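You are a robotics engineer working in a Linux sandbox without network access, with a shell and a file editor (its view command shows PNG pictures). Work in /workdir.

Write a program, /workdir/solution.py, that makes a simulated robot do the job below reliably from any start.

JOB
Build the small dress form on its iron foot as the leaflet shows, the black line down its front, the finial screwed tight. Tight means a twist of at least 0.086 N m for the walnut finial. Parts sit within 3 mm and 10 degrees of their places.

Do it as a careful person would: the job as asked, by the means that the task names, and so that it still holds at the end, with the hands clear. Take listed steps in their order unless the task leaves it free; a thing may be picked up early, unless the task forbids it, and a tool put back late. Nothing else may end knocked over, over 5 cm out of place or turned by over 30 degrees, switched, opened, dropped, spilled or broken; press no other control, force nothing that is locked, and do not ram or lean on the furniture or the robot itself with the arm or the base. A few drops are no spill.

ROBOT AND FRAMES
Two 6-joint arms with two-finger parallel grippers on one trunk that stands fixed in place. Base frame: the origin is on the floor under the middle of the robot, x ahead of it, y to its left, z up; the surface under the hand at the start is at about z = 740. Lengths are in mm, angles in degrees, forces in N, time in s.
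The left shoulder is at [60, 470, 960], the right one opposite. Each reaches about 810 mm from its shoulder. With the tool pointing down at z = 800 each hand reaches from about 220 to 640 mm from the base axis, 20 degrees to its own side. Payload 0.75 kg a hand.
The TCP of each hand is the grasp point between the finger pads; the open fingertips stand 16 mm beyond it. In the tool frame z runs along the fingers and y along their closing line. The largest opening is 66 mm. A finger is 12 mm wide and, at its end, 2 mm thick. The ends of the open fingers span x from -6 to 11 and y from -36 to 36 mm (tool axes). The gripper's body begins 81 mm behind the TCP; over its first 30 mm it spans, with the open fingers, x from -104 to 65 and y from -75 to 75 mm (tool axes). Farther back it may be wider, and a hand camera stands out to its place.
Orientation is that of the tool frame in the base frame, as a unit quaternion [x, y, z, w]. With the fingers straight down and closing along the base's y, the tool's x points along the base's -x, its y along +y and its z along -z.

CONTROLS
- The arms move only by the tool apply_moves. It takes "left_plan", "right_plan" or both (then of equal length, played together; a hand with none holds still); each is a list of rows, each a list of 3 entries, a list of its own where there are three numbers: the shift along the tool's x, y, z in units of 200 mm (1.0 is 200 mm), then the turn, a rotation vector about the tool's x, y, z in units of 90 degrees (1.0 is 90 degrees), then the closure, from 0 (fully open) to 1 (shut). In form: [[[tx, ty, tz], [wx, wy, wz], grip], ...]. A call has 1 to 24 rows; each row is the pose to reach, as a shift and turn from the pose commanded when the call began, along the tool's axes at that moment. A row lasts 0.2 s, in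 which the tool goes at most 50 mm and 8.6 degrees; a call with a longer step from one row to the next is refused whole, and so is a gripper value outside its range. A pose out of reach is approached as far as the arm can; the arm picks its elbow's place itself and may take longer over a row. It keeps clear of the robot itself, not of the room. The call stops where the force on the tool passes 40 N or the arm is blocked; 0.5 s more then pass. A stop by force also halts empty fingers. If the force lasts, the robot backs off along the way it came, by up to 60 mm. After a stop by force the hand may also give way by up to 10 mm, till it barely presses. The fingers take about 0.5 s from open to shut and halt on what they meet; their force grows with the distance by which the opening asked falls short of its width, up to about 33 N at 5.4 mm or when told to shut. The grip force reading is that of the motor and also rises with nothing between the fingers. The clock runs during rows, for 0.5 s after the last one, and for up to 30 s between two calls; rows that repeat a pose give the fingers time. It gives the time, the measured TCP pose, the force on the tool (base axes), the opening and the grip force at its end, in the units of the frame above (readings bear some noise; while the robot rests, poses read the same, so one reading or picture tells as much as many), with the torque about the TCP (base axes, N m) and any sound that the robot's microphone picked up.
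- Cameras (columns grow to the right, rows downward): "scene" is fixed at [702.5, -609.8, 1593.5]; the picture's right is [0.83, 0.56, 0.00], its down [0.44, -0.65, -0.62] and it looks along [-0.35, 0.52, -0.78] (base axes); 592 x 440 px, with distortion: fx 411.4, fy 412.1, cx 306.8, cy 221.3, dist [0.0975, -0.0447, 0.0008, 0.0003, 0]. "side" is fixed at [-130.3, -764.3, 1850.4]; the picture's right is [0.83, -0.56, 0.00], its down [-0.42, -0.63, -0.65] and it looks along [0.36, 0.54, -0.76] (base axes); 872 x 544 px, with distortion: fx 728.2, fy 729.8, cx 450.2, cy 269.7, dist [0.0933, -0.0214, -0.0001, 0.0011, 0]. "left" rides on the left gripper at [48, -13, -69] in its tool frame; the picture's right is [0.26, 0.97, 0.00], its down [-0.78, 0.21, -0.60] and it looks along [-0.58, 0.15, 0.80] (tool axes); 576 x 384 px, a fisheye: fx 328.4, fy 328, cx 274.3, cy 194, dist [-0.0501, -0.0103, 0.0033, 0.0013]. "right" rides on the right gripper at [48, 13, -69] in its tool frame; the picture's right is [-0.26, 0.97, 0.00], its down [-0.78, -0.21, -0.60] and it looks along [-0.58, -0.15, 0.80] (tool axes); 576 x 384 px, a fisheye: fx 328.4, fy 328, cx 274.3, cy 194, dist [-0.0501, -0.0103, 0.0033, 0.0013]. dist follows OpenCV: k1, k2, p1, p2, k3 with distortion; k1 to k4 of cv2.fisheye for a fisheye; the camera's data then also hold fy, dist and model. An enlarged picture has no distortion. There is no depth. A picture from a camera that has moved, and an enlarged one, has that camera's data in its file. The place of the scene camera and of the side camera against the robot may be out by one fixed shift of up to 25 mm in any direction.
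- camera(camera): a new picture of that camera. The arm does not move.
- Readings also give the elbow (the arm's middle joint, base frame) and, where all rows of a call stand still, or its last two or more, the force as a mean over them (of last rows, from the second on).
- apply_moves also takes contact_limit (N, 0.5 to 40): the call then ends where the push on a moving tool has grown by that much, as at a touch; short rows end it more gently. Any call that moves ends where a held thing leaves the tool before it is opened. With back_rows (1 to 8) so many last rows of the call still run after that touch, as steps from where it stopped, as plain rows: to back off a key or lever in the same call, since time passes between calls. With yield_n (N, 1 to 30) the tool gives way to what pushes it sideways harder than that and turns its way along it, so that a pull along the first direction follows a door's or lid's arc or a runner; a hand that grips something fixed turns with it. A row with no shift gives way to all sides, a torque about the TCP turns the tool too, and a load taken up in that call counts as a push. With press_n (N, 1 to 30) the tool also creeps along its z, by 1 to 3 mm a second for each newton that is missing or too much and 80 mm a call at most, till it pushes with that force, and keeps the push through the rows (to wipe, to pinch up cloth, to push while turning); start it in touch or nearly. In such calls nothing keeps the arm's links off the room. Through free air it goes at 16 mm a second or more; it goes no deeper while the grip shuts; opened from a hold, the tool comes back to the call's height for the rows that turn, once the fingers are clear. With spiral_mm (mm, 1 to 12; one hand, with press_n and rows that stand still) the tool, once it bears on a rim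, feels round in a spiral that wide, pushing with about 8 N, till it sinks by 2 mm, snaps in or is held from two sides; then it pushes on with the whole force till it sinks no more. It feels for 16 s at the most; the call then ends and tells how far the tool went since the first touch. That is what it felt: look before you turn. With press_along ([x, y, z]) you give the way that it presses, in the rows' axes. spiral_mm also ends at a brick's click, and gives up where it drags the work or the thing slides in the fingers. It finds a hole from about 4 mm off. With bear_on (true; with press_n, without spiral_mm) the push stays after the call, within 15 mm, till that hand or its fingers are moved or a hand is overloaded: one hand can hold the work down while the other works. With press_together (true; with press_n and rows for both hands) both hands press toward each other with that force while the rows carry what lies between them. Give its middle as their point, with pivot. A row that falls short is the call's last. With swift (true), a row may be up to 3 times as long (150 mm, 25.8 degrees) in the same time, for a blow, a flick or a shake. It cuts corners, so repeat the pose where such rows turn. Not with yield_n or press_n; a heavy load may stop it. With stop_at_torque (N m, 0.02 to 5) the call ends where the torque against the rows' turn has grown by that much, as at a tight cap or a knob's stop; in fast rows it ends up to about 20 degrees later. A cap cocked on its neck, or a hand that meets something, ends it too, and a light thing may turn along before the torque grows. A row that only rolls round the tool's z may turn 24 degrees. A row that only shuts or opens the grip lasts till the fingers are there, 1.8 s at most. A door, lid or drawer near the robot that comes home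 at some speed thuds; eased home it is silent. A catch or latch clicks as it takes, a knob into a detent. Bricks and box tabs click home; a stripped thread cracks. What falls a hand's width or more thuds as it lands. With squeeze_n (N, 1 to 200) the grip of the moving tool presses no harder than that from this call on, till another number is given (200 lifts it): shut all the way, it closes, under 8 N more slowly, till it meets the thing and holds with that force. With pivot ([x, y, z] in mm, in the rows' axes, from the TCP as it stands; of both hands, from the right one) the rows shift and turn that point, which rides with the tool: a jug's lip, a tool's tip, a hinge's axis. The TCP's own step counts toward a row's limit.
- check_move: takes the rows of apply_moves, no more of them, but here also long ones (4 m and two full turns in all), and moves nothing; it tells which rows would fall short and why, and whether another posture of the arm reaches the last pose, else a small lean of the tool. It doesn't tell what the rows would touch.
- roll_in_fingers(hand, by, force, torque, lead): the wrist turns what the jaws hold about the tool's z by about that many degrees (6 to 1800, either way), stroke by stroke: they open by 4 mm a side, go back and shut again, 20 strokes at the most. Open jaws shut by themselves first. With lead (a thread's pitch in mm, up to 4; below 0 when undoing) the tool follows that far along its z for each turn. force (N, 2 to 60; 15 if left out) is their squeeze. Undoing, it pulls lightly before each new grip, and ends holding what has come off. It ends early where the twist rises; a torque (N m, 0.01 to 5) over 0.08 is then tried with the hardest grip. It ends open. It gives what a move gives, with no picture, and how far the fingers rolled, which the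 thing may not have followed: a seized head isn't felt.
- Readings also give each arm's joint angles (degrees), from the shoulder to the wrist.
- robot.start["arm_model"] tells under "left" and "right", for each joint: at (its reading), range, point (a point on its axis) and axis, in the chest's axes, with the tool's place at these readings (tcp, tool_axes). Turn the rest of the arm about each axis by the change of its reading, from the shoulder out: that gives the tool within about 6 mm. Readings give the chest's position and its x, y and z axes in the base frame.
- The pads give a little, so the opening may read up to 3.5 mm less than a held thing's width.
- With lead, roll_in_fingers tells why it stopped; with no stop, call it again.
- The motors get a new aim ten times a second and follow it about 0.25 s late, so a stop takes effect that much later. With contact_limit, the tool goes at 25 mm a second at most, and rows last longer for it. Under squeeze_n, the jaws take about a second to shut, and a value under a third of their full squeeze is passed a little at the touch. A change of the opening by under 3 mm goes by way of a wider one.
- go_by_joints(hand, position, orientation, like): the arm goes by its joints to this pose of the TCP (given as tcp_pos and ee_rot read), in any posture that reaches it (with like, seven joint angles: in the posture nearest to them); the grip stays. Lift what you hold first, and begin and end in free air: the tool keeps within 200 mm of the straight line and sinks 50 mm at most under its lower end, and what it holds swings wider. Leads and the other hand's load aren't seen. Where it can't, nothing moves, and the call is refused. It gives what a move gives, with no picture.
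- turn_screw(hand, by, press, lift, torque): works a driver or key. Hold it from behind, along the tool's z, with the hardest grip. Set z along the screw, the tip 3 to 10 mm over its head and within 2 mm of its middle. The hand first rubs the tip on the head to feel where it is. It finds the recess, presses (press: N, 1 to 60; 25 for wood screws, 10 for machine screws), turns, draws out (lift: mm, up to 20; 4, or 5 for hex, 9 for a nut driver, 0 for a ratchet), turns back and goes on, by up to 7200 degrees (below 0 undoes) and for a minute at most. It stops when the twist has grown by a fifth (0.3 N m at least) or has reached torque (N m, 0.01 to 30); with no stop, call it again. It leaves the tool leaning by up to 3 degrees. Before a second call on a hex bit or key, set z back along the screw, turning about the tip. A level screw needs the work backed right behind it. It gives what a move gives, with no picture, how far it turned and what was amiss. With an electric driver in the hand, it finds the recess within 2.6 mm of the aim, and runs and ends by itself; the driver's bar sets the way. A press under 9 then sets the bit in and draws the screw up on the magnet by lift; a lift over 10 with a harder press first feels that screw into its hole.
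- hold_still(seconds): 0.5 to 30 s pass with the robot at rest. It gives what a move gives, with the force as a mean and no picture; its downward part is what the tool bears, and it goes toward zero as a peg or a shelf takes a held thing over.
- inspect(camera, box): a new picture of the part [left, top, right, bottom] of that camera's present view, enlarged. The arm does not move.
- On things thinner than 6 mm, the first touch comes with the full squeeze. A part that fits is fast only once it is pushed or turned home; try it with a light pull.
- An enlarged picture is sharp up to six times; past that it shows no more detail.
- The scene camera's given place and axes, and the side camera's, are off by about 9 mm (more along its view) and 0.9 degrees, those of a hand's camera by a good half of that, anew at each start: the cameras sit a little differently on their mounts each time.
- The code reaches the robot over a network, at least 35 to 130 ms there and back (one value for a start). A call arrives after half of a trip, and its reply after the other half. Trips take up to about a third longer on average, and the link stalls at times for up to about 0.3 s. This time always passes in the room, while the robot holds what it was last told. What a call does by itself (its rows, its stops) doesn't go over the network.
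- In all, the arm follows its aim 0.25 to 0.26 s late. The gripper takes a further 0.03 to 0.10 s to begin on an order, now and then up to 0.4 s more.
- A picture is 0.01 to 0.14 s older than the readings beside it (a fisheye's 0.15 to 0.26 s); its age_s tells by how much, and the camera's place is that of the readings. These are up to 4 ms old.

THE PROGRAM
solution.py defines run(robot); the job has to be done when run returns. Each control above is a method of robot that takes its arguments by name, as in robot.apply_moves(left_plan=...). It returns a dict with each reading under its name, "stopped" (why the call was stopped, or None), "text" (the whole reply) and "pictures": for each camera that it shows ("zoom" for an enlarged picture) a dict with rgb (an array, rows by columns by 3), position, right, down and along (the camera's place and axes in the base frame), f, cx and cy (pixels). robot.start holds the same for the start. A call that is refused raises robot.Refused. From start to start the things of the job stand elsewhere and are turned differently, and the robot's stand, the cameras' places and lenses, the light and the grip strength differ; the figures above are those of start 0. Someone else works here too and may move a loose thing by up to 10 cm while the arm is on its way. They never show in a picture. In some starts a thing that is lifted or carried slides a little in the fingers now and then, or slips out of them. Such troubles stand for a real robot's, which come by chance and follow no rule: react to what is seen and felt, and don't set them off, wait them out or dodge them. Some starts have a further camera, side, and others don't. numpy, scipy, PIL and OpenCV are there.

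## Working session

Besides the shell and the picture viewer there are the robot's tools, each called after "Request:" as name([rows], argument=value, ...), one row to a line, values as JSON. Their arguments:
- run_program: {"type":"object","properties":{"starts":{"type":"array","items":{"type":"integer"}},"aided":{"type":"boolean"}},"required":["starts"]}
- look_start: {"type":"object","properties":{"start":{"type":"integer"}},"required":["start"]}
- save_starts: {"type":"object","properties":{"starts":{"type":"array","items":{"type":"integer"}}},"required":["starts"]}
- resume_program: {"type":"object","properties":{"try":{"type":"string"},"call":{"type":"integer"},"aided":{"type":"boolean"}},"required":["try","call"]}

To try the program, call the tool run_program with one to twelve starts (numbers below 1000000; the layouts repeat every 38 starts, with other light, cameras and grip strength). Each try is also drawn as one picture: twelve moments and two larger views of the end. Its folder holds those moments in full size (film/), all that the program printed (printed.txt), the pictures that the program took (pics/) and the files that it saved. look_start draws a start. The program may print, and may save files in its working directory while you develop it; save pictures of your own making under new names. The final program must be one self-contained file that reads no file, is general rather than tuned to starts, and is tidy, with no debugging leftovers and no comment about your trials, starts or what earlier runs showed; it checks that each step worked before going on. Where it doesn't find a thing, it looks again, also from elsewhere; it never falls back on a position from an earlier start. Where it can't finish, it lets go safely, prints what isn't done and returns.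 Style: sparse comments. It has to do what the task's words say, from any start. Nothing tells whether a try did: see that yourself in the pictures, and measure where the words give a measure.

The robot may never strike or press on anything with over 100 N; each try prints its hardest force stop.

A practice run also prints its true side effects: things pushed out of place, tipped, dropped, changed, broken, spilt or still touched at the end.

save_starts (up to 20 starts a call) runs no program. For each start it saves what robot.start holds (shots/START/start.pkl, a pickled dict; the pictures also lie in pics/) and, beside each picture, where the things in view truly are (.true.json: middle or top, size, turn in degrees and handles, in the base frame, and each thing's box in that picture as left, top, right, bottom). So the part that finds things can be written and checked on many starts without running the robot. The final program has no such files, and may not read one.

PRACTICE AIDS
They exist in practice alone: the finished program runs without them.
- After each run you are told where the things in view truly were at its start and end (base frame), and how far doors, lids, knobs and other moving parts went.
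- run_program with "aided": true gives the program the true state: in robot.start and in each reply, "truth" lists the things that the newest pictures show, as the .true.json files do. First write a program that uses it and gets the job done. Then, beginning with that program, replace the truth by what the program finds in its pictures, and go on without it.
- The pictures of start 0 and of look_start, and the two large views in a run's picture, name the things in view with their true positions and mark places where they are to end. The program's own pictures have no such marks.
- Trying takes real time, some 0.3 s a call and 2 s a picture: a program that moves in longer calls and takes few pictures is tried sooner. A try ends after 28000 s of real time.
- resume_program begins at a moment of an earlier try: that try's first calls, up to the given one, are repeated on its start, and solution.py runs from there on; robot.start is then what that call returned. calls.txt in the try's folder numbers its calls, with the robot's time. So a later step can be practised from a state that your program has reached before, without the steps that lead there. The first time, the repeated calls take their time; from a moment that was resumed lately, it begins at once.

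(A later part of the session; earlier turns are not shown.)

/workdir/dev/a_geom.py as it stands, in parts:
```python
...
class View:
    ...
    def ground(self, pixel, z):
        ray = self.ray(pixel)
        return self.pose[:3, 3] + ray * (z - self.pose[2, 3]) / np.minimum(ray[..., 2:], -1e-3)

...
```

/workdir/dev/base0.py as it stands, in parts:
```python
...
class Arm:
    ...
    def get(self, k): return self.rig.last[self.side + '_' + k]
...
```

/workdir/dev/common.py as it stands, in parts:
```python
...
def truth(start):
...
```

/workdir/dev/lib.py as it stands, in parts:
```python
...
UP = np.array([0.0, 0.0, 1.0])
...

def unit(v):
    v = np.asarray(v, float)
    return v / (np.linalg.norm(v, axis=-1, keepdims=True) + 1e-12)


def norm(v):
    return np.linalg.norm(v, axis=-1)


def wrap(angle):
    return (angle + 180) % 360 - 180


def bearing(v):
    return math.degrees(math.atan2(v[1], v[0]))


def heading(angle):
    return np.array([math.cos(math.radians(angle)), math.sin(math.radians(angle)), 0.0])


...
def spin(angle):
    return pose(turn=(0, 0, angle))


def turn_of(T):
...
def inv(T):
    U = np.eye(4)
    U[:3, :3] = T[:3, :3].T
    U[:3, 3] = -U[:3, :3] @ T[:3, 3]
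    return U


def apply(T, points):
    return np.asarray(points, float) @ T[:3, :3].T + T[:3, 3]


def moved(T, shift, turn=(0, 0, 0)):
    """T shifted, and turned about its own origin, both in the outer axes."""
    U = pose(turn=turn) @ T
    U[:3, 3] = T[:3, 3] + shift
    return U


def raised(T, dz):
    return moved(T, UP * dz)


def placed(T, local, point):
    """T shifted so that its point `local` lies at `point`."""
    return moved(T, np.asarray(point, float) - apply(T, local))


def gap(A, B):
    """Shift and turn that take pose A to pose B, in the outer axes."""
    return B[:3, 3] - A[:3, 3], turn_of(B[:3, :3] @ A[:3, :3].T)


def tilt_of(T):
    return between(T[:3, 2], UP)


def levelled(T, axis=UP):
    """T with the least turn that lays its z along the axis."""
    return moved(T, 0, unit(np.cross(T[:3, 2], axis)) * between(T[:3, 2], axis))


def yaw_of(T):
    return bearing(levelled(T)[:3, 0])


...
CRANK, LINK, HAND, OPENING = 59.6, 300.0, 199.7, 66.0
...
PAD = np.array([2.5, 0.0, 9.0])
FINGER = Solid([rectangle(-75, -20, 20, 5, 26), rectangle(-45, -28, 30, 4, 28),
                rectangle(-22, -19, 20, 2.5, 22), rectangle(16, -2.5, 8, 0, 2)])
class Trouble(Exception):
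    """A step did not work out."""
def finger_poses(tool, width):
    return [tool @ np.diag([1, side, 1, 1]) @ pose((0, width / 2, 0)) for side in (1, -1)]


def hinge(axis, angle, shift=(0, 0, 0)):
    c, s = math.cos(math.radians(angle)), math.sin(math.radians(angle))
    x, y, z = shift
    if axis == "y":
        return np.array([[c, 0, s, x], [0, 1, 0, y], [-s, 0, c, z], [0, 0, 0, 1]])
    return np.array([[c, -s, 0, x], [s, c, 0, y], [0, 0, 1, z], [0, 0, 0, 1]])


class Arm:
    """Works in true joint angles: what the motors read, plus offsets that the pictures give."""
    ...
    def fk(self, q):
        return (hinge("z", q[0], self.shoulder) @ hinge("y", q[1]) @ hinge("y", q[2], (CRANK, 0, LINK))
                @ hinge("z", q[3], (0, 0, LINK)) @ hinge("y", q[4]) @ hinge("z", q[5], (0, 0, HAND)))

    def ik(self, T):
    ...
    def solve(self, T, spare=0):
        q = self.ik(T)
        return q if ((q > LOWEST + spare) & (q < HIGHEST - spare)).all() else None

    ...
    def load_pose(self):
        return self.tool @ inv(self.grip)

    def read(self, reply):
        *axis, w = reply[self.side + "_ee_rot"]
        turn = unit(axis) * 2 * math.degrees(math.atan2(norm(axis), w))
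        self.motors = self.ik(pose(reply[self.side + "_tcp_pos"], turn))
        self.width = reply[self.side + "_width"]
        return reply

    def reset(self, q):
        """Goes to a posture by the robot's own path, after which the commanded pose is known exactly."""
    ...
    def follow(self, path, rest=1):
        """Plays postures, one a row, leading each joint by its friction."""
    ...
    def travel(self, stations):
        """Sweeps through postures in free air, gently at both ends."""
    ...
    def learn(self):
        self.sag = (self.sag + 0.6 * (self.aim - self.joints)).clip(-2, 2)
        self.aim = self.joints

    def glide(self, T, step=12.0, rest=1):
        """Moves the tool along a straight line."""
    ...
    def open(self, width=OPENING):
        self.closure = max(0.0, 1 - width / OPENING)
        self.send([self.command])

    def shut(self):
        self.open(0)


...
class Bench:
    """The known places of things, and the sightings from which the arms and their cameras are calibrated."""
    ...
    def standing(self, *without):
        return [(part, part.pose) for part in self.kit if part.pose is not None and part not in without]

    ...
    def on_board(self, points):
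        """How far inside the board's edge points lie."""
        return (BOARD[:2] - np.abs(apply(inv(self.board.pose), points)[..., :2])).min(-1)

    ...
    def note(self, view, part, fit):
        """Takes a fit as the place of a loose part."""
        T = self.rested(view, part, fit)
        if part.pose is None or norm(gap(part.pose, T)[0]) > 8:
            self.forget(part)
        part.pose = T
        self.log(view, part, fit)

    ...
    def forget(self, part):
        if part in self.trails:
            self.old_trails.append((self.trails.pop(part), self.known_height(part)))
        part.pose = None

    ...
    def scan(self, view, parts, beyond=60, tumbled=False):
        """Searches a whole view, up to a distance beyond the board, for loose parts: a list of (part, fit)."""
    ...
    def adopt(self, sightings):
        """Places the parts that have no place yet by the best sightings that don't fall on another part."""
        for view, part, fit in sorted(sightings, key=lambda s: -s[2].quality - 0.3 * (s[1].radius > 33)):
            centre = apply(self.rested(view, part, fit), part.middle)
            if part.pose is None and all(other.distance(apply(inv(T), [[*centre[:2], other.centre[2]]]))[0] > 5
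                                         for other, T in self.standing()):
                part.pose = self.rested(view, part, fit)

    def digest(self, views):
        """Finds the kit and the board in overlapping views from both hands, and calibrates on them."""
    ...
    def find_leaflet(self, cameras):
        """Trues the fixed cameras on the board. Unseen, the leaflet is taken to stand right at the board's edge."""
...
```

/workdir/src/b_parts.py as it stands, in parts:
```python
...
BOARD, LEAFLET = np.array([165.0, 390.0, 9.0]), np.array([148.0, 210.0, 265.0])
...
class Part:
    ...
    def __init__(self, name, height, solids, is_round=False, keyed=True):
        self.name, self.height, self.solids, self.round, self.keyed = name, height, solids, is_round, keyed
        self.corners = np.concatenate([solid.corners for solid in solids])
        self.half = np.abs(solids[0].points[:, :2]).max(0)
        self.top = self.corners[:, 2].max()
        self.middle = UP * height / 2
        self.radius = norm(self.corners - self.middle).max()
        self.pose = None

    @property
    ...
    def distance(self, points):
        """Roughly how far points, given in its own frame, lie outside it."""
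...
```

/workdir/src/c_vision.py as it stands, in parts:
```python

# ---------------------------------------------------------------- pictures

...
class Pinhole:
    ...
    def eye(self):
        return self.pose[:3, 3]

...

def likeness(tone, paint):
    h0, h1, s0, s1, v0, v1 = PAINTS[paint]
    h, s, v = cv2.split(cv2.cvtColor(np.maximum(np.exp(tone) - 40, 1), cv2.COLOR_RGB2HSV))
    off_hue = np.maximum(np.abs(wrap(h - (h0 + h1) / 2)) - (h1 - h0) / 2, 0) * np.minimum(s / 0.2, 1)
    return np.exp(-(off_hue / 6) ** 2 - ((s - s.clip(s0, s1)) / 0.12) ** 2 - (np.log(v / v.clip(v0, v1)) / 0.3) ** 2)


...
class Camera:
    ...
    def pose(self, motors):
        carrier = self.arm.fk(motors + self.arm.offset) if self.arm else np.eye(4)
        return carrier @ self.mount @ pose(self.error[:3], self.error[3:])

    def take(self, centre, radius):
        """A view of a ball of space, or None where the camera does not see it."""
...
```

View /tmp/m.png

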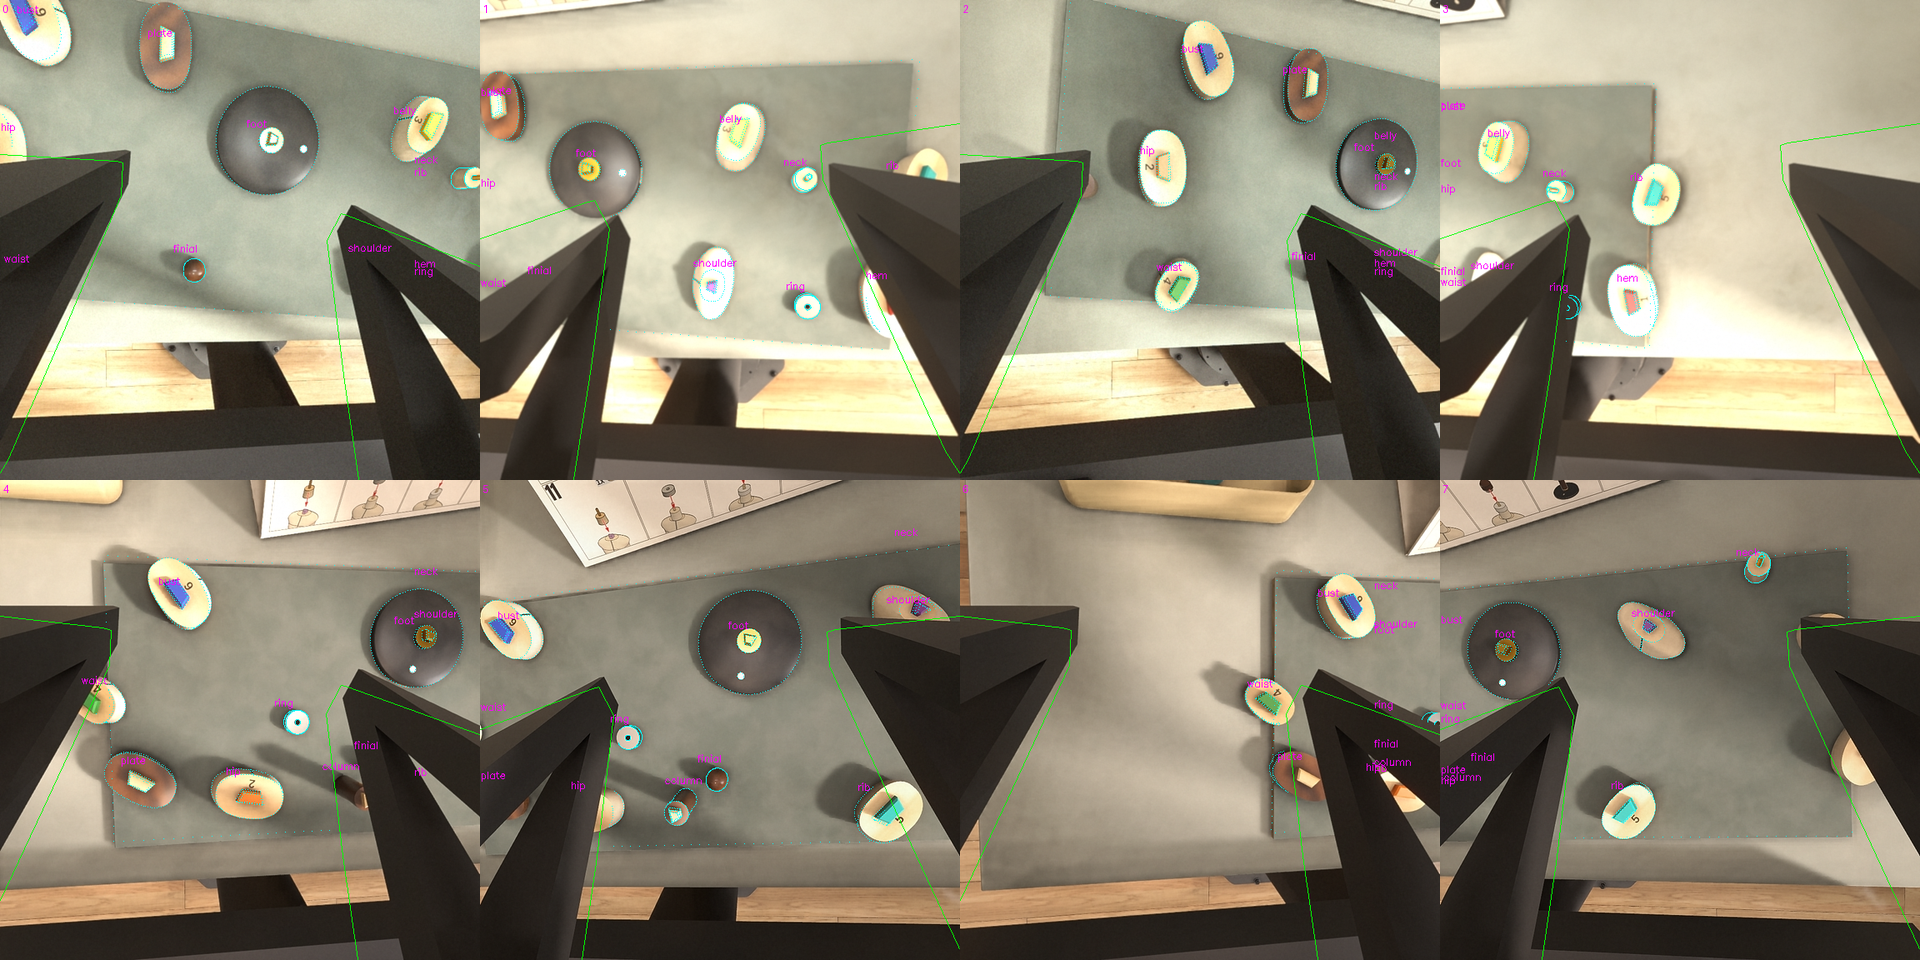

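```bash
cd /workdir; python3 - <<'E'
s=open('src/c_vision.py').read()
s=s.replace('''    return np.exp(-(off_hue / 6) ** 2 - ((s - s.clip(s0, s1)) / 0.12) ** 2''','''    s0 = s0 - 0.02 * (v - 240).clip(0, 12)
    return np.exp(-(off_hue / 6) ** 2 - ((s - s.clip(s0, s1)) / 0.12) ** 2''').replace('''def likeness(tone, paint):
''','''def likeness(tone, paint):
    """How well colours match a paint, from 0 to 1. Overexposed ones may be paler."""
''')
open('src/c_vision.py','w').write(s)
s=open('src/a_geom.py').read()
s=s.replace('''def unit(v):
    v = np.asarray(v, float)
    return v / (np.linalg.norm(v, axis=-1, keepdims=True) + 1e-12)


def norm(v):
    return np.linalg.norm(v, axis=-1)
''','''def norm(v):
    return np.sqrt(np.einsum("...i,...i", v, v))


def unit(v):
    return v / (norm(v)[..., None] + 1e-12)
''')
open('src/a_geom.py','w').write(s)
E
cat > src/f_plan.py <<'E'


# ---------------------------------------------------------------- planning

STANDOFF = 60.0


def block(x0, x1, y0, y1, z0, z1):
    sides = [np.linspace(a, b, math.ceil((b - a) / 24) + 1) for a, b in ((x0, x1), (y0, y1), (z0, z1))]
    return np.array([p for p in itertools.product(*sides) if any(v in (s[0], s[-1]) for v, s in zip(p, sides))])


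# The rail, the camera, the bracket and the wrist.
HAND_POINTS = np.r_[block(-24, 24, -79, 79, -97, -71), block(24, 68, -26, 26, -90, -66),
                    block(-117, -35, -28, 28, -135, -90), block(-36, 36, -36, 36, -225, -100)]
FINGER_POINTS = np.concatenate([np.linspace(a, b, 6) for a, b in zip(FINGER.points, FINGER.points[4:])])
FOREARM_POINTS = block(-24, 24, -24, 24, 0, LINK)[::2]


def backed(T, distance):
    return T @ pose((0, 0, -distance))


class Grip:
    """A pose of the tool in a part's frame: pads at a point, closing line turned by yaw, fingers leaning about it."""

    def __init__(self, point, yaw, lean, width, cost=0.0):
        self.pose = placed(hinge("z", yaw) @ hinge("y", 180 - lean), PAD, point)
        self.width, self.cost = width, cost + abs(lean) / 30
        self.point, self.yaw, self.lean = point, yaw, lean
        self.opening = min(OPENING, width + 24)


def grips_for(part, T):
    leans = (0, 12, -12, 24, -24, 34, -34, 44, -44, 53, -53)
    height = {"foot": 24, "column": 44, "plate": 9.5, "ring": 9.2, "neck": 12, "finial": 15}.get(part.name, 11.5)
    body = part.solids[0]
    width = np.ptp(body.corners[:, 1])
    if part.round:
        level = bearing(np.cross(T[2, :3], UP)) + 90
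        if tilt_of(T) > 60:
            height = min(height, 0.65 * part.height)
        return [Grip(UP * height, level + yaw, lean, min(width, 29)) for lean in leans for yaw in range(0, 360, 15)]
    grips = [Grip((0, body.middle[1], height + abs(lean) / 30), yaw, lean, width) for lean in leans for yaw in (0, 180)]
    key = np.ptp(part.solids[1].corners, axis=0)
    return grips + [Grip(UP * (part.height + 8.5), yaw + skew, lean, key[1 - yaw // 90 % 2],
                         2 + yaw % 180 / 90 + abs(skew) / 10)
                    for yaw in range(0, 360, 90) for skew in (0, 20, -20) for lean in leans]


class Planner:
    def __init__(self, bench):
        self.bench = bench
        self.builder = self.site = None

    def body(self, arm, q, width, load=None):
        tool = arm.fk(q)
        forearm = hinge("z", q[0], arm.shoulder) @ hinge("y", q[1]) @ hinge("y", q[2], (CRANK, 0, LINK))
        finger = FINGER_POINTS + [0, width / 2, 0]
        hand = np.r_[finger, finger * [1, -1, 1], HAND_POINTS]
        if load:
            hand = np.r_[hand, apply(inv(arm.grip), load.corners[::2])]
        return np.r_[apply(tool, hand), apply(forearm, FOREARM_POINTS)]

    def clearance(self, points, things):
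        """The least distance from the parts, the leaflet and, less strictly, the ground."""
        bench = self.bench
        least = (points[:, 2] - bench.table - BOARD[2] * (bench.on_board(points) > -1)).min() + 3
        x, y, z = apply(inv(bench.leaflet.pose), points).T
        back, half, top = LEAFLET
        least = min(least, np.maximum.reduce([0.87 * (z * back / top - x), np.abs(y) - half, z - top]).min() - 8)
        for part, T in things:
            near = points[norm(points - apply(T, part.middle)) < part.radius + 25]
            if len(near):
                least = min(least, part.distance(apply(inv(T), near)).min())
        return least

    def room(self, arm, postures):
        """The clearance of an arm, as it is now loaded, from everything, the other arm included."""
        points = np.concatenate([self.body(arm, q, arm.width if arm.load else OPENING, arm.load) for q in postures])
        other = self.other(arm)
        balls = apply(other.tool, [(0, 0, -25), (-25, 0, -105), (0, 0, -195)])
        apart = (norm(points[:, None] - balls) - [70, 100, 60]).min()
        return min(apart, self.clearance(points, self.bench.standing(arm.load)))

    def other(self, arm):
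        return next(a for a in self.bench.arms if a is not arm)

    def route(self, arm, goal):
        """Postures that lead to the goal through free air."""
        start = arm.aim

        def lifted(q, z):
            T = arm.fk(q)
            if z <= T[2, 3]:
                return q
            inward = -heading(q[0])
            return next((p for d in range(0, 200, 15)
                         if (p := arm.solve(moved(T, UP * (z - T[2, 3]) + inward * d), 3)) is not None), q)

        def free(stations, margin):
            for a, b in zip(stations, stations[1:]):
                n = int(np.max(np.abs(b - a) / [2, 2, 3, 6, 6, 10])) + 3
                sweep = np.linspace(a, b, n)[1:-1]
                needed = min([margin] + [self.room(arm, [q]) - 2 for q in (a, b) if q is start or q is goal])
                ends = [self.room(arm, [q]) for q in (a, b) if q is not start and q is not goal]
                if min([self.room(arm, sweep), *ends]) < needed or n > 9 and self.room(arm, sweep[3:-3]) < margin:
                    return False
            return True

        top = max(arm.fk(q)[2, 3] for q in (start, goal))
        heights = sorted([top] + [self.bench.table + z for z in (0, 110, 160, 230, 300, 370, 430)])
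        ways = [[lifted(start, z), lifted(goal, z)] for z in heights]
        ways += [[a, np.r_[a[0], PARK[1:]], np.r_[b[0], PARK[1:5], b[5]], b] for a, b in ways[::2]]
        for margin in (22, 10):
            for way in ways:
                stations = [start] + [q for q in way if q is not start and q is not goal] + [goal]
                if free(stations, margin):
                    return stations[1:]
        raise Trouble(f"the {arm.side} arm finds no free way")

    def gaze(self, arm, point, distance, roll=None, slant=0, azimuth=0, aside=40):
        """A posture whose camera sees a point, `aside` degrees off the fingers, from about the given direction."""
        outward = bearing(point - arm.shoulder)
        options = []
        for s, a, r in itertools.product(range(0, 90, 10), (0, 30, -30), range(-160, 180, 20)):
            sight = hinge("z", outward + azimuth + a, point) @ hinge("y", 180 - s) @ hinge("z", r, (0, 0, -distance))
            q = arm.solve(placed(sight @ hinge("y", aside), arm.camera.mount[:3, 3], sight[:3, 3]), 8)
            if q is not None:
                turn = np.abs(q - arm.aim).max() / 2 if roll is None else abs(wrap(r - roll))
                options.append((abs(s - slant) * 3 + abs(a) / 2 + turn, q))
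        return next((q for _, q in sorted(options, key=lambda o: o[0]) if self.room(arm, [q]) > 25), None)

    def reaches(self, arm, T, grip, things):
        """The posture for a grip on a part at pose T, if there is room for it. May narrow the grip's opening."""
        tool = T @ grip.pose
        q = arm.solve(tool, 9) if tool[2, 2] < -0.5 and abs(tool[2, 1]) < 0.4 else None
        if q is None or (above := arm.solve(backed(tool, STANDOFF), 4)) is None:
            return None
        if self.clearance(self.body(arm, above, OPENING), things) > 8:
            for opening in (grip.opening, min(grip.opening, grip.width + 8)):
                if self.clearance(self.body(arm, q, opening), things) > 3:
                    grip.opening = opening
                    return q
        return None

    def pickups(self, arm, part, T, things, most=np.inf):
        """The grips by which an arm can take a part at pose T, the best first."""
        options = []
        for grip in grips_for(part, T):
            if grip.cost <= most and (q := arm.solve(T @ grip.pose, 9)) is not None:
                options.append((grip.cost + (abs(q[5] - arm.aim[5]) + abs(q[5]) + abs(q[3])) / 400, grip))
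        return (grip for _, grip in sorted(options, key=lambda o: o[0])
                if self.reaches(arm, T, grip, things) is not None)

    def stack(self, part):
        """The form on its site as it will stand before that part goes on, and the part's seat."""
        kit, T = self.bench.kit, self.site
        below = []
        for lower in kit[:kit.index(part)]:
            below.append((lower, T))
            T = raised(T, lower.height)
        return below, T

    def later(self, part):
        """The things that will stand about when it is that part's turn."""
        kit = self.bench.kit
        return self.stack(part)[0] + self.bench.standing(*kit[:kit.index(part) + 1])

    def mounting_grip(self, part, T):
        """A straight grip by which the builder can both take the part from pose T and seat it."""
        seat = self.stack(part)[1]
        options = []
        for grip in itertools.islice(self.pickups(self.builder, part, T, self.later(part), 0), 6):
            q = self.builder.solve(seat @ grip.pose, 6) if part.keyed else self.builder.ik(T @ grip.pose)
            if q is not None:
                options.append((abs(q[5] - self.builder.ik(T @ grip.pose)[5]) + 10 * len(options), grip))
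        return min(options, key=lambda o: o[0])[1] if options else None

    def off_lane(self, points, site):
        """Distance from the line along which the foot slides to a site."""
        start = self.bench.kit[0].pose[:2, 3]
        way, offsets = site[:2] - start, points[..., :2] - start
        return norm(offsets - way * np.clip(offsets @ way / (way @ way + 1e-6), 0, 1)[..., None])

    def board_grid(self, margin, spacing=20):
        x, y = BOARD[:2] - margin
        return apply(self.bench.board.pose, [(a, b, 0) for a in np.linspace(-x, x, int(2 * x / spacing) + 1)
                                             for b in np.linspace(-y, y, int(2 * y / spacing) + 1)])

    def choose_site(self):
        """The arm that builds, and a place for the foot over which it can hold its hand upright."""
        foot = self.bench.kit[0]
        loose = [part for part, T in self.bench.standing(foot) if norm(T[:2, 3] - foot.pose[:2, 3]) > 10]
        places = np.array([part.centre for part in loose]).reshape(-1, 3)
        sizes = np.array([part.half.max() for part in loose])
        options = []
        for arm in self.bench.arms:
            fetched = (norm((places - arm.shoulder)[:, :2]) > 585).sum()
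            for site in [foot.pose[:3, 3], *self.board_grid(70)]:
                reach = norm((site - arm.shoulder)[:2])
                if 330 < reach < 465:
                    blocking = (self.off_lane(places, site) < 70 + sizes) | (norm((places - site)[:, :2]) < 120)
                    options.append((norm(site - foot.pose[:3, 3]) / 100 + 1.5 * blocking.sum() + fetched, arm, site))
        if not options:
            raise Trouble("neither arm can work over the board")
        _, self.builder, site = min(options, key=lambda o: o[0])
        self.site = placed(foot.pose, (0, 0, 0), site)

    def in_the_way(self):
        """A part that lies in the foot's lane, or could not be reached once the form stands."""
        for part, T in self.bench.standing(self.bench.kit[0]):
            if self.off_lane(apply(T, part.corners), self.site[:3, 3]).min() < 68 and self.foot_astray():
                return part
            if not any(any(self.pickups(arm, part, T, self.later(part))) for arm in self.bench.arms):
                return part
        return None

    def foot_astray(self):
        return norm((self.bench.kit[0].pose - self.site)[:2, 3]) > 15

    def relocation(self, part):
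        """An arm, a grip and an upright place on the board from which the builder can mount the part."""
        things = self.bench.standing(part)
        places = self.board_grid(part.half.max() + 8)
        crowding = np.min([norm((places - other.centre)[:, :2]) - other.radius for other, _ in things], 0)
        crowding = np.minimum(crowding, self.off_lane(places, self.site[:3, 3]) - 65) - part.half.max()
        apart, reach = norm((places - self.site[:3, 3])[:, :2]), norm((places - self.builder.shoulder)[:, :2])
        cost = np.maximum(45 - crowding, 0) * 4 + np.maximum(180 - apart, 0) * 3 + np.maximum(reach - 550, 0)
        fit = (crowding > 12) & (apart > 125) & (reach > 260) & (reach < 585)
        for most, arm in itertools.product((1.9, np.inf), (self.builder, self.other(self.builder))):
            grips = list(self.pickups(arm, part, part.pose, things, most))
            way = norm((places - (part.centre if arm is self.builder else arm.shoulder))[:, :2])
            for place in places[fit][np.argsort((cost + way)[fit])][:60 if grips else 0]:
                for grip, T in self.settings(arm, part, grips, place):
                    if self.reaches(arm, T, grip, things) is not None and self.mounting_grip(part, T):
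                        return arm, grip, T
        raise Trouble(f"no arm can bring the {part.name} within reach")

    def settings(self, arm, part, grips, place):
        """Grips and upright poses at a place, with the hand pointing about outward or turned as little as may be."""
        options = []
        for grip in grips[:40]:
            taken = arm.ik(part.pose @ grip.pose)
            outward = bearing(place - arm.shoulder) - grip.yaw
            for yaw in range(0, 360, 30):
                T = hinge("z", outward + yaw, place)
                if (q := arm.solve(T @ grip.pose, 9)) is not None:
                    options.append((grip.cost + np.abs(q - taken).max() / 150 + abs(taken[5]) / 400, grip, T))
        return [option[1:] for option in sorted(options, key=lambda o: o[0])[:12]]
E
cat > src/g_job.py <<'E'


# ---------------------------------------------------------------- the job

class Job:
    def __init__(self, robot):
        self.robot = robot
        self.arms = [Arm(robot, "left"), Arm(robot, "right")]
        self.fixed = [Camera(robot, name) for name in ("scene", "side") if name in robot.start["pictures"]]
        self.bench = Bench(self.arms)
        self.plan = Planner(self.bench)
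        self.kit = self.bench.kit
        self.built = 1

    def go(self, arm, target):
        """Takes an arm to a posture, or its tool to a pose."""
        q = arm.solve(target) if target is not None and target.ndim == 2 else target
        if q is None:
            raise Trouble(f"a pose is out of the {arm.side} arm's reach")
        arm.travel(self.plan.route(arm, q))

    def park(self, arm):
        if np.abs(arm.aim - PARK)[:3].max() > 10:
            self.go(arm, np.r_[PARK[:5], arm.aim[5].clip(-60, 60)])

    # ------------------------------------------------------------ looking

    def survey(self):
        bench = self.bench
        for arm in self.arms:
            arm.reset(PARK)
        places = []
        for camera in self.fixed:
            view = camera.take(np.array([450, 0, bench.table]), 650)
            places += [fit.pose[1, 3] for _, fit in bench.scan(view, self.kit[:1])]
            if places:
                break
        middle, views = places[0] if places else 0, []
        for arm, side in zip(self.arms, (1, -1)):
            for x, y, roll in ((380, 330, -40), (530, 300, 20), (510, 60, 80), (390, 80, 140)):
                point = np.array([x, middle + side * y, bench.table])
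                q = self.plan.gaze(arm, point, 390, -side * roll)
                if q is not None:
                    arm.travel([q])
                    views.append(arm.camera.take(point, 235))
            arm.travel([np.r_[PARK[:5], arm.aim[5].clip(-60, 60)]])
        bench.digest(views)
        bench.find_leaflet(self.fixed)
        self.hunt([part for part in self.kit if part.pose is None])

    def hunt(self, parts, near=None):
        """Looks for parts, first round the given point, then from every camera and all over the board."""
        bench = self.bench
        spots = list(apply(bench.board.pose, [(x, y, 0) for y in (-360, -120, 120, 360) for x in (-110, 110)]))
        looks = [(camera, spot) for camera in (*self.fixed, None) for spot in spots]
        if near is not None:
            looks.sort(key=lambda look: (look[0] is None, norm(look[1] - near)))
            looks = [(camera, near) for camera in (*self.fixed, None)] + looks
        for camera, spot in looks:
            parts = [part for part in parts if part.pose is None]
            if not parts:
                return
            view = camera.take(spot, 175) if camera else self.hover_view(spot)
            if view:
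                hits = bench.scan(view, parts, 250) or bench.scan(view, parts, 250, near is not None)
                bench.adopt([(view, *hit) for hit in hits])

    def hover_view(self, point):
        arm = min(self.arms, key=lambda a: norm(a.shoulder - point))
        self.park(self.plan.other(arm))
        q = self.plan.gaze(arm, point, 330)
        if q is None:
            return None
        self.go(arm, q)
        return arm.camera.take(point, 180)

    def look_at(self, camera, part, T, radius=14, doubt=(6, 6, 6, 5, 5, 10)):
        """A close look at a part that should be near pose T: the view and the fit, if any."""
        view = camera.take(apply(T, part.middle), part.radius + radius + 4)
        yaws = range(0, 360, 15) if part.keyed and part.round else (0, 12, -12, 180) if part.keyed else (0,)
        return view, self.bench.spot(view, part, [T @ spin(yaw) for yaw in yaws], radius, doubt)

    def check_load(self, arm):
        """Measures how the held part sits in the fingers."""
        if arm.width < 5:
            raise Trouble(f"the {arm.load.name} is not in the fingers")
        _, fit = self.look_at(arm.camera, arm.load, arm.load_pose, 9, (3, 2, 3, 3, 3, 6))
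        if fit:
            arm.grip = inv(fit.pose) @ arm.tool
        return fit

    # ------------------------------------------------------------ handling

    def close_on(self, arm, part, grip):
        """Looks at a part from just above it, goes down and shuts the fingers on it."""
        self.park(self.plan.other(arm))
        arm.closure = 0.0
        self.go(arm, backed(part.pose @ grip.pose, STANDOFF))
        planned = part.pose
        view, fit = self.look_at(arm.camera, part, planned)
        if not fit:
            self.lose(part, part.centre)
            raise Trouble(f"the {part.name} is not where it was")
        self.bench.note(view, part, fit)
        if part.round:
            grip.pose = spin(-turn_of(inv(planned) @ part.pose)[2]) @ grip.pose
        if self.plan.reaches(arm, part.pose, grip, self.bench.standing(part)) is None:
            raise Trouble(f"the {part.name} lies differently")
        tool = part.pose @ grip.pose
        arm.closure = 1 - grip.opening / OPENING
        arm.glide(backed(tool, 26), 20)
        arm.learn()
        arm.glide(tool, 9)
        arm.learn()
        if abs(arm.tool[2, 3] - tool[2, 3]) > 1.2:
            arm.glide(tool)
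        arm.shut()
        arm.aim = arm.joints

    def lose(self, part, near):
        self.bench.forget(part)
        part.last_seen = np.r_[near[:2], self.bench.table]

    def pick(self, arm, part, grip):
        self.close_on(arm, part, grip)
        held = inv(arm.tool) @ part.pose
        arm.load, arm.grip = part, inv(placed(inv(grip.pose), grip.point, apply(held, grip.point) * [1, 0, 1]))
        self.lose(part, part.centre)
        if arm.width < 5:
            raise Trouble(f"the fingers missed the {part.name}")
        arm.glide(moved(arm.tool, UP * 35 - heading(arm.aim[0]) * 6), 18, 0)

    def put(self, arm, T):
        part = arm.load
        self.go(arm, raised(T, 30) @ arm.grip)
        self.check_load(arm)
        arm.glide(raised(T, 8) @ arm.grip)
        arm.learn()
        arm.glide(raised(T, -1.5) @ arm.grip, 5)
        self.release(arm, T)

    def release(self, arm, T):
        part, arm.load = arm.load, None
        part.pose = T
        arm.open(arm.width + 14)
        arm.aim = arm.joints
        arm.glide(backed(arm.tool, STANDOFF), 15)
        arm.learn()

    def relocate(self, part):
        arm, grip, T = self.plan.relocation(part)
        planned = grip.pose
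        self.pick(arm, part, grip)
        self.put(arm, T @ planned @ inv(grip.pose))

    def slide_foot(self):
        """The foot is too heavy to lift: it is drawn along the board by its boss."""
        foot, plan = self.kit[0], self.plan
        arm, things = plan.builder, self.bench.standing(foot)
        outward = bearing(foot.centre - arm.shoulder) - yaw_of(foot.pose)
        grip = min(plan.pickups(arm, foot, foot.pose, things), default=None,
                   key=lambda g: g.cost + abs(wrap(g.yaw - outward)) / 60)
        if grip is None:
            raise Trouble("the foot is out of reach")
        self.close_on(arm, foot, grip)
        start, way = arm.tool, (plan.site - foot.pose)[:3, 3] * [1, 1, 0]
        pad, n = apply(start, PAD) - UP, int(norm(way) / 14) + 2
        way = way + unit(way) * 10
        self.bench.forget(foot)
        foot.pose = plan.site
        path = [arm.ik(placed(start @ hinge("y", max(grip.lean - 12, 0) * k / n), PAD, pad + way * k / n))
                for k in range(1, n + 1)]
        for first in range(0, n, 22):
            arm.follow(path[first:first + 22])
        arm.follow([arm.joints])
        arm.load = foot
        self.release(arm, plan.site)
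        arm.open()
        view, fit = self.look_at(arm.camera, foot, foot.pose, 25)
        if not fit:
            self.lose(foot, foot.centre)
            raise Trouble("the foot did not come along")
        self.bench.note(view, foot, fit)

    # ------------------------------------------------------------ joining

    def restack(self, T):
        """Sets the poses of the built parts from that of the top one."""
        for part, lower in zip(self.kit[self.built - 1::-1], self.kit[self.built - 2::-1]):
            part.pose = T
            T = raised(T, -lower.height)
        self.plan.site = self.kit[0].pose

    def seat(self):
        top = self.kit[self.built - 1]
        return raised(top.pose, top.height)

    def trim(self, arm, T):
        """Brings the held part over pose T with the wrist alone, which has little friction."""
        for _ in range(4):
            here = arm.load_pose
            miss = np.r_[(T - here)[:2, 3], gap(here, T)[1][2]]
            trace("trim", miss, here[2, 3] - T[2, 3], tilt_of(here))
            if norm(miss[:2]) < 0.45 and abs(miss[2]) < 1:
                return
            rates = [np.concatenate(gap(here, arm.fk(arm.joints + step) @ inv(arm.grip)))[[0, 1, 5]]
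                     for step in np.eye(6)[3:]]
            arm.follow([arm.aim + np.r_[0, 0, 0, np.linalg.solve(np.transpose(rates), miss).clip(-3, 3)]])

    def mount(self, part, grip):
        arm = self.plan.builder
        self.pick(arm, part, grip)
        seat = self.seat()
        if part.name == "neck":
            self.find_socket(arm)
        elif not part.keyed:
            seat = seat @ spin(arm.ik(seat @ arm.grip)[5] - arm.aim[5].clip(-90, 90))
        entry = self.kit[self.built - 1].top - self.kit[self.built - 1].height + 10 * (part.name == "finial")
        self.go(arm, raised(seat, entry + 22) @ arm.grip)
        self.check_load(arm)
        for dx, dy in ((0, 0), (0, 0), (1.5, 0), (-1.5, 0), (0, 1.5), (0, -1.5)):
            aim = moved(seat, (dx, dy, 0))
            arm.glide(raised(aim, entry + 9) @ arm.grip, 7)
            arm.learn()
            arm.glide(raised(aim, entry + 2.5) @ arm.grip, 3.5)
            self.trim(arm, aim)
            watch(self, "hover")
            if part.name == "finial":
                return self.screw(arm, seat)
            start, drop = arm.fk(arm.aim), arm.load_pose[2, 3] - seat[2, 3]
            arm.glide(raised(start, -drop - 1), 2.5)
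            trace("down", *gap(seat, arm.load_pose))
            arm.glide(raised(start, -drop - 9), 4)
            trace("pressed", *gap(seat, arm.load_pose))
            watch(self, "pressed")
            if arm.load_pose[2, 3] - seat[2, 3] < 2.5:
                break
            arm.glide(raised(seat, entry + 16) @ arm.grip)
            arm.learn()
            self.check_load(arm)
        else:
            raise Trouble(f"the {part.name} does not go on")
        arm.follow([arm.joints], 0)
        self.release(arm, seat)
        arm.open()
        view, fit = self.look_at(arm.camera, part, seat, 10, (4, 4, 4, 2, 2, 6))
        if not fit:
            raise Trouble(f"the {part.name} is not on its seat")
        trace("seated", part.name, *gap(seat, fit.pose))
        self.built += 1
        self.restack(levelled(fit.pose))

    def find_socket(self, arm):
        """Shows the underside of the held neck to the other hand's camera, since only its socket tells its front."""
        other, neck = self.plan.other(arm), arm.load
        side = np.sign(arm.shoulder[1])
        self.go(arm, hinge("z", -side * 60, (400, side * 150, self.bench.table + 420)) @ hinge("y", 85))
        T = arm.load_pose
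        self.go(other, self.plan.gaze(other, T[:3, 3], 200, slant=70,
                                      azimuth=wrap(bearing(T[:3, 2]) - bearing(T[:3, 3] - other.shoulder))))
        view = other.camera.take(T[:3, 3], 40)
        fit = self.bench.spot(view, neck, [T @ spin(yaw) for yaw in range(0, 360, 10)], 15,
                              blockers=[(FINGER, F, 1.0) for F in finger_poses(arm.tool, arm.width)])
        if fit:
            arm.grip = spin(-yaw_of(inv(T) @ fit.pose)) @ arm.grip
        self.park(other)

    def screw(self, arm, seat):
        start, drop = arm.fk(arm.aim), arm.load_pose[2, 3] - seat[2, 3]
        arm.glide(raised(start, -drop + 4), 2.5)
        trace("down", *gap(seat, arm.load_pose))
        watch(self, "pressed")
        for _ in range(5):
            reply = arm.read(self.robot.roll_in_fingers(hand=arm.side, by=720, force=15, torque=0.12, lead=1))
            trace(reply["text"], *gap(seat, arm.load_pose))
            watch(self, "rolled")
        self.built += 1
        arm.command = arm.motors
        self.release(arm, seat)

    def step(self):
        plan, foot, part = self.plan, self.kit[0], self.kit[self.built]
        for missing in (foot, part):
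            if missing.pose is None:
                self.hunt([missing], missing.last_seen)
            if missing.pose is None:
                raise Trouble(f"the {missing.name} is not to be seen")
        if plan.site is None:
            plan.choose_site()
        if self.built == 1 and (blocker := plan.in_the_way()):
            self.relocate(blocker)
        elif plan.foot_astray():
            self.slide_foot()
        elif grip := plan.mounting_grip(part, part.pose):
            self.mount(part, grip)
        else:
            self.relocate(part)

    def work(self):
        self.survey()
        setbacks = 0
        while self.built < len(self.kit):
            try:
                self.step()
            except Trouble as trouble:
                trace("TROUBLE", trouble)
                setbacks += 1
                if setbacks > 5 or any(arm.load and arm.width > 5 for arm in self.arms):
                    raise
                for arm in self.arms:
                    arm.load = None


def run(robot):
    Job(robot).work()
E
python3 - <<'E'
s=open('/workdir/src/d_arm.py').read()
s=s.replace("PLAY = ","PARK = np.array([0.0, -25, 108, 0, 97, 0])\nPLAY = ")
open('/workdir/src/d_arm.py','w').write(s)
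s=open('/workdir/src/b_parts.py').read()
s=s.replace("        self.pose = None\n","        self.pose = self.last_seen = None\n")
open('/workdir/src/b_parts.py','w').write(s)
s=open('/workdir/src/f_plan.py').read()
s=s.replace('''        bench = self.bench
        least = (points''','''        bench = self.bench
        if bench.leaflet.pose is None:
            return np.minimum(points[:, 2] - bench.table - 120, 730 - points[:, 0]).min()
        least = (points''')
open('/workdir/src/f_plan.py','w').write(s)
E
cat > dev/t_plan.py <<'E'
import sys; sys.path.insert(0,'/workdir/dev')
from common import *
import lib
class R: pass
def world(st):
    r=R(); r.start=pickle.load(open(f'/workdir/shots/{st}/start.pkl','rb')); j=Job(r); b=j.bench; tr=truth(st)
    b.board.pose=pose((*tr['board']['centre'][:2],749),(0,0,tr['board']['yaw']+90)); b.leaflet.pose=b.board.pose@pose((228,-90 if st==10 else 0,-9))
    for p in b.kit:
        t=tr[p.name]; T=pose((0,0,0),(0,0,t['yaw'])); c=np.array(t['centre'])
        if t['tilt']>2:
            l=apply(inv(b.board.pose),c)[:2]; k=np.argmin(BOARD[:2]-abs(l)); out=b.board.pose[:3,k]*np.sign(l[k]); T=moved(T,0,np.cross(UP,out)*t['tilt'])
        T=placed(T,(p.corners.min(0)+p.corners.max(0))/2,c); p.pose=raised(T,(749 if t['tilt']<3 and b.on_board(c)>-6 else 740)-apply(T,p.corners)[:,2].min())
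    for a in j.arms: a.motors=a.aim=PARK.copy()
    return j
def rows(arm,st):
    d=np.concatenate([np.linspace(a,b,15) for a,b in zip(st,st[1:])]); P=[arm.fk(q) for q in d]
    return sum(max(norm(s)/40,norm(t)/7.2) for s,t in map(gap,P,P[1:]))
def play(j):
    pl,b=j.plan,j.bench; out=[]; tot=[0]
    def go(arm,T):
        q=arm.solve(T) if T.ndim==2 else T
        if q is None: raise Trouble('unreachable')
        st=pl.route(arm,q); tot[0]+=rows(arm,[arm.aim]+st); arm.aim=arm.motors=q
    def move(arm,p,g,T,up):
        o=pl.other(arm)
        if abs(o.aim-PARK).max()>1: go(o,PARK.copy())
        go(arm,backed(p.pose@g.pose,60)); t=p.pose@g.pose; arm.aim=arm.ik(moved(t,UP*35-heading(arm.aim[0])*6)); arm.load,arm.grip,arm.width=p,g.pose,g.width
        go(arm,raised(T,up)@g.pose); arm.load=None; p.pose=T; arm.aim=arm.motors=arm.ik(backed(T@g.pose,60))
    try:
      pl.choose_site(); out.append('%s %d,%d d%d'%(pl.builder.side[0],*pl.site[:2,3],norm(pl.site[:3,3]-b.kit[0].pose[:3,3])))
      for it in range(60):
        if j.built==13: break
        p=b.kit[j.built]
        if j.built==1 and (k:=pl.in_the_way()): p=k; out.append('!')
        elif pl.foot_astray():
            f=b.kit[0]; g=next(pl.pickups(pl.builder,f,f.pose,b.standing(f)),None); out.append('foot%s'%(g and g.lean)); f.pose=pl.site
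            if g is None: raise Trouble('foot')
            continue
        elif g:=pl.mounting_grip(p,p.pose):
            S=j.seat()
            if not p.keyed: S=S@spin(pl.builder.ik(S@g.pose)[5])
            move(pl.builder,p,g,S,31+11*(p.name=='ring')); j.built+=1; continue
        a,g,T=pl.relocation(p); out.append('%s:%s%d%s'%(p.name[:3],a.side[0],g.lean,'P' if g.cost>1.9 else '')); move(a,p,g,T,30)
      else: out.append('FAIL loop')
    except Trouble as e: out.append('FAIL %s %s %s'%(p.name,e,p.centre))
    return ' '.join(out),tot[0]
if __name__=='__main__':
  for st in map(int,sys.argv[1:]):
    j=world(st); t0=time.time(); o,r=play(j); print(st,o,'| rows %d t%.1f'%(r,time.time()-t0))
  print(j.arms[0].fk(PARK)[:3,3]); j.bench.leaflet.pose=None
  for mid in(-160,290):
    for arm,side in zip(j.arms,(1,-1)):
      for a in j.arms: a.motors=a.aim=PARK
      for x, y, roll in ((380, 330, -40), (530, 300, 20), (510, 60, 80), (390, 80, 140)):
        p=np.array([x,mid+side*y,740]); q=j.plan.gaze(arm,p,390,-side*roll); print(arm.side,p,q.round(),(arm.camera.pose(q)[:3,3]-p).round())
E
python3 dev/t_plan.py $(seq 0 19)
```

```text
0 r 409,-180 d164 foot24 col:r24 FAIL plate no arm can bring the plate within reach [407.49 266.87 755.5 ] | rows 36 t0.7
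1 r 434,-194 d87 foot0 pla:l-34 hip:r12 wai:l0 bus:l12P rin:r12 | rows 559 t1.5
2 r 404,-158 d103 ! bel:r0 ! FAIL ring no arm can bring the ring within reach [593.  48. 745.] | rows 18 t0.3
3 l 405,174 d138 ! bus:l0 ! fin:l0 foot12 hem:l34 bel:r-24 rib:r-24 sho:r-44 nec:r24 | rows 687 t2.7
4 l 435,218 d262 ! pla:l0 footNone FAIL column foot [404.   95.  776.5] | rows 15 t0.2
5 r 367,-130 d196 ! rib:r0 ! nec:r0 ! FAIL ring no arm can bring the ring within reach [625. 104. 754.] | rows 39 t0.4
6 r 388,-260 d167 ! bel:r0 foot0 pla:l34 hip:l0 wai:l0 bus:r24P | rows 530 t1.3
7 l 439,225 d175 foot12 pla:l24 hem:r-12 bel:r24 wai:l0P rib:r-34 sho:r0 nec:r0 rin:r0 FAIL finial the left arm finds no free way [350.  143.  761.5] | rows 696 t2.1
8 r 422,-180 d133 ! hem:r0 foot12 col:l44 FAIL plate no arm can bring the plate within reach [456.55 260.61 755.5 ] | rows 109 t0.8
9 l 409,180 d179 ! bus:l0 ! rin:l0 ! fin:l0 foot24 pla:l12 FAIL hem no arm can bring the hem within reach [ 388.07 -241.69  761.  ] | rows 95 t1.2
10 l 493,330 d79 ! FAIL column no arm can bring the column within reach [655.5 428.  753.5] | rows 0 t0.1
11 r 468,-257 d224 ! sho:r0 ! nec:r-12 foot24 col:l12 FAIL plate no arm can bring the plate within reach [463.46  97.34 755.5 ] | rows 136 t1.3
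12 r 403,-158 d176 ! hem:r0 ! nec:r0 foot24 col:l12 FAIL plate no arm can bring the plate within reach [531.9 230.5 755.5] | rows 102 t1.1
13 r 472,-270 d167 ! sho:r0 foot12 col:r34 pla:l-34 hip:l-34 bel:r24P wai:l34 bus:r24 | rows 589 t1.8
14 l 433,218 d193 ! pla:l0 foot24 hem:r-12 bel:r12 rib:l24 sho:r12 nec:r0 | rows 594 t1.4
15 r 367,-130 d198 ! rib:r0 ! rin:r0 foot34 col:l0 FAIL plate no arm can bring the plate within reach [560.92 160.04 755.5 ] | rows 107 t1.1
16 r 432,-201 d241 ! FAIL shoulder no arm can bring the shoulder within reach [ 544.57 -135.77  761.  ] | rows 0 t0.1
17 l 429,195 d217 ! hip:l0 foot34 col:l12 pla:l0 hem:r-34 bel:r34 wai:l0 rib:r-24 sho:r24 nec:r0 | rows 683 t2.6
18 r 357,-128 d222 ! rib:r0 foot44 col:l0 FAIL plate no arm can bring the plate within reach [336.74 220.18 755.5 ] | rows 91 t0.8
19 r 382,-149 d193 ! FAIL ring no arm can bring the ring within reach [615.  43. 754.] | rows 0 t0.1
[ 285.09  470.   1093.94]
left [380 170 740] [-56.  31.  57.  36. 112.  65.] [ -0.   0. 390.]
left [530 140 740] [-27.  42.  35. -33. 111. -69.] [-67.   6. 384.]
left [ 510 -100  740] [-48.  40.  46. -32.  68. -94.] [-124.   49.  366.]
left [390 -80 740] [ -52.   44.   33.  -29.   75. -132.] [ -0.   0. 390.]
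right [ 380 -490  740] [ 13.   7.  93. -32. 104. -55.] [ -0.   0. 390.]
right [ 530 -460  740] [ -6.  23.  68.  24. 109.  46.] [-59.  33. 384.]
right [ 510 -220  740] [ 16.  41.  39.  40. 112.  78.] [ -0.  -0. 390.]
right [ 390 -240  740] [ 22.  -8. 111.  38.  57. 112.] [ -0.  -0. 390.]
left [380 620 740] [ 10.  13.  85.  33. 105.  57.] [ -0.   0. 390.]
left [530 590 740] [ 21.  26.  62. -24. 111. -47.] [-48. -47. 384.]
left [510 350 740] [ -1.  27.  63. -37. 105. -71.] [  0.   0. 390.]
left [390 370 740] [  -1.  -19.  121.  -38.   59. -110.] [  0.   0. 390.]
right [380 -40 740] [ 61.  36.  45. -33. 107. -68.] [ -8. -67. 384.]
right [530 -10 740] [ 39.  36.  49.  12. 104.  13.] [-139. -136.  338.]
right [510 230 740] [45. 46. 49. 48. 71. 42.] [-136. -211.  299.]
right [390 210 740] [ 61.  50.  27.  18.  56. 152.] [-30. -61. 384.]
```

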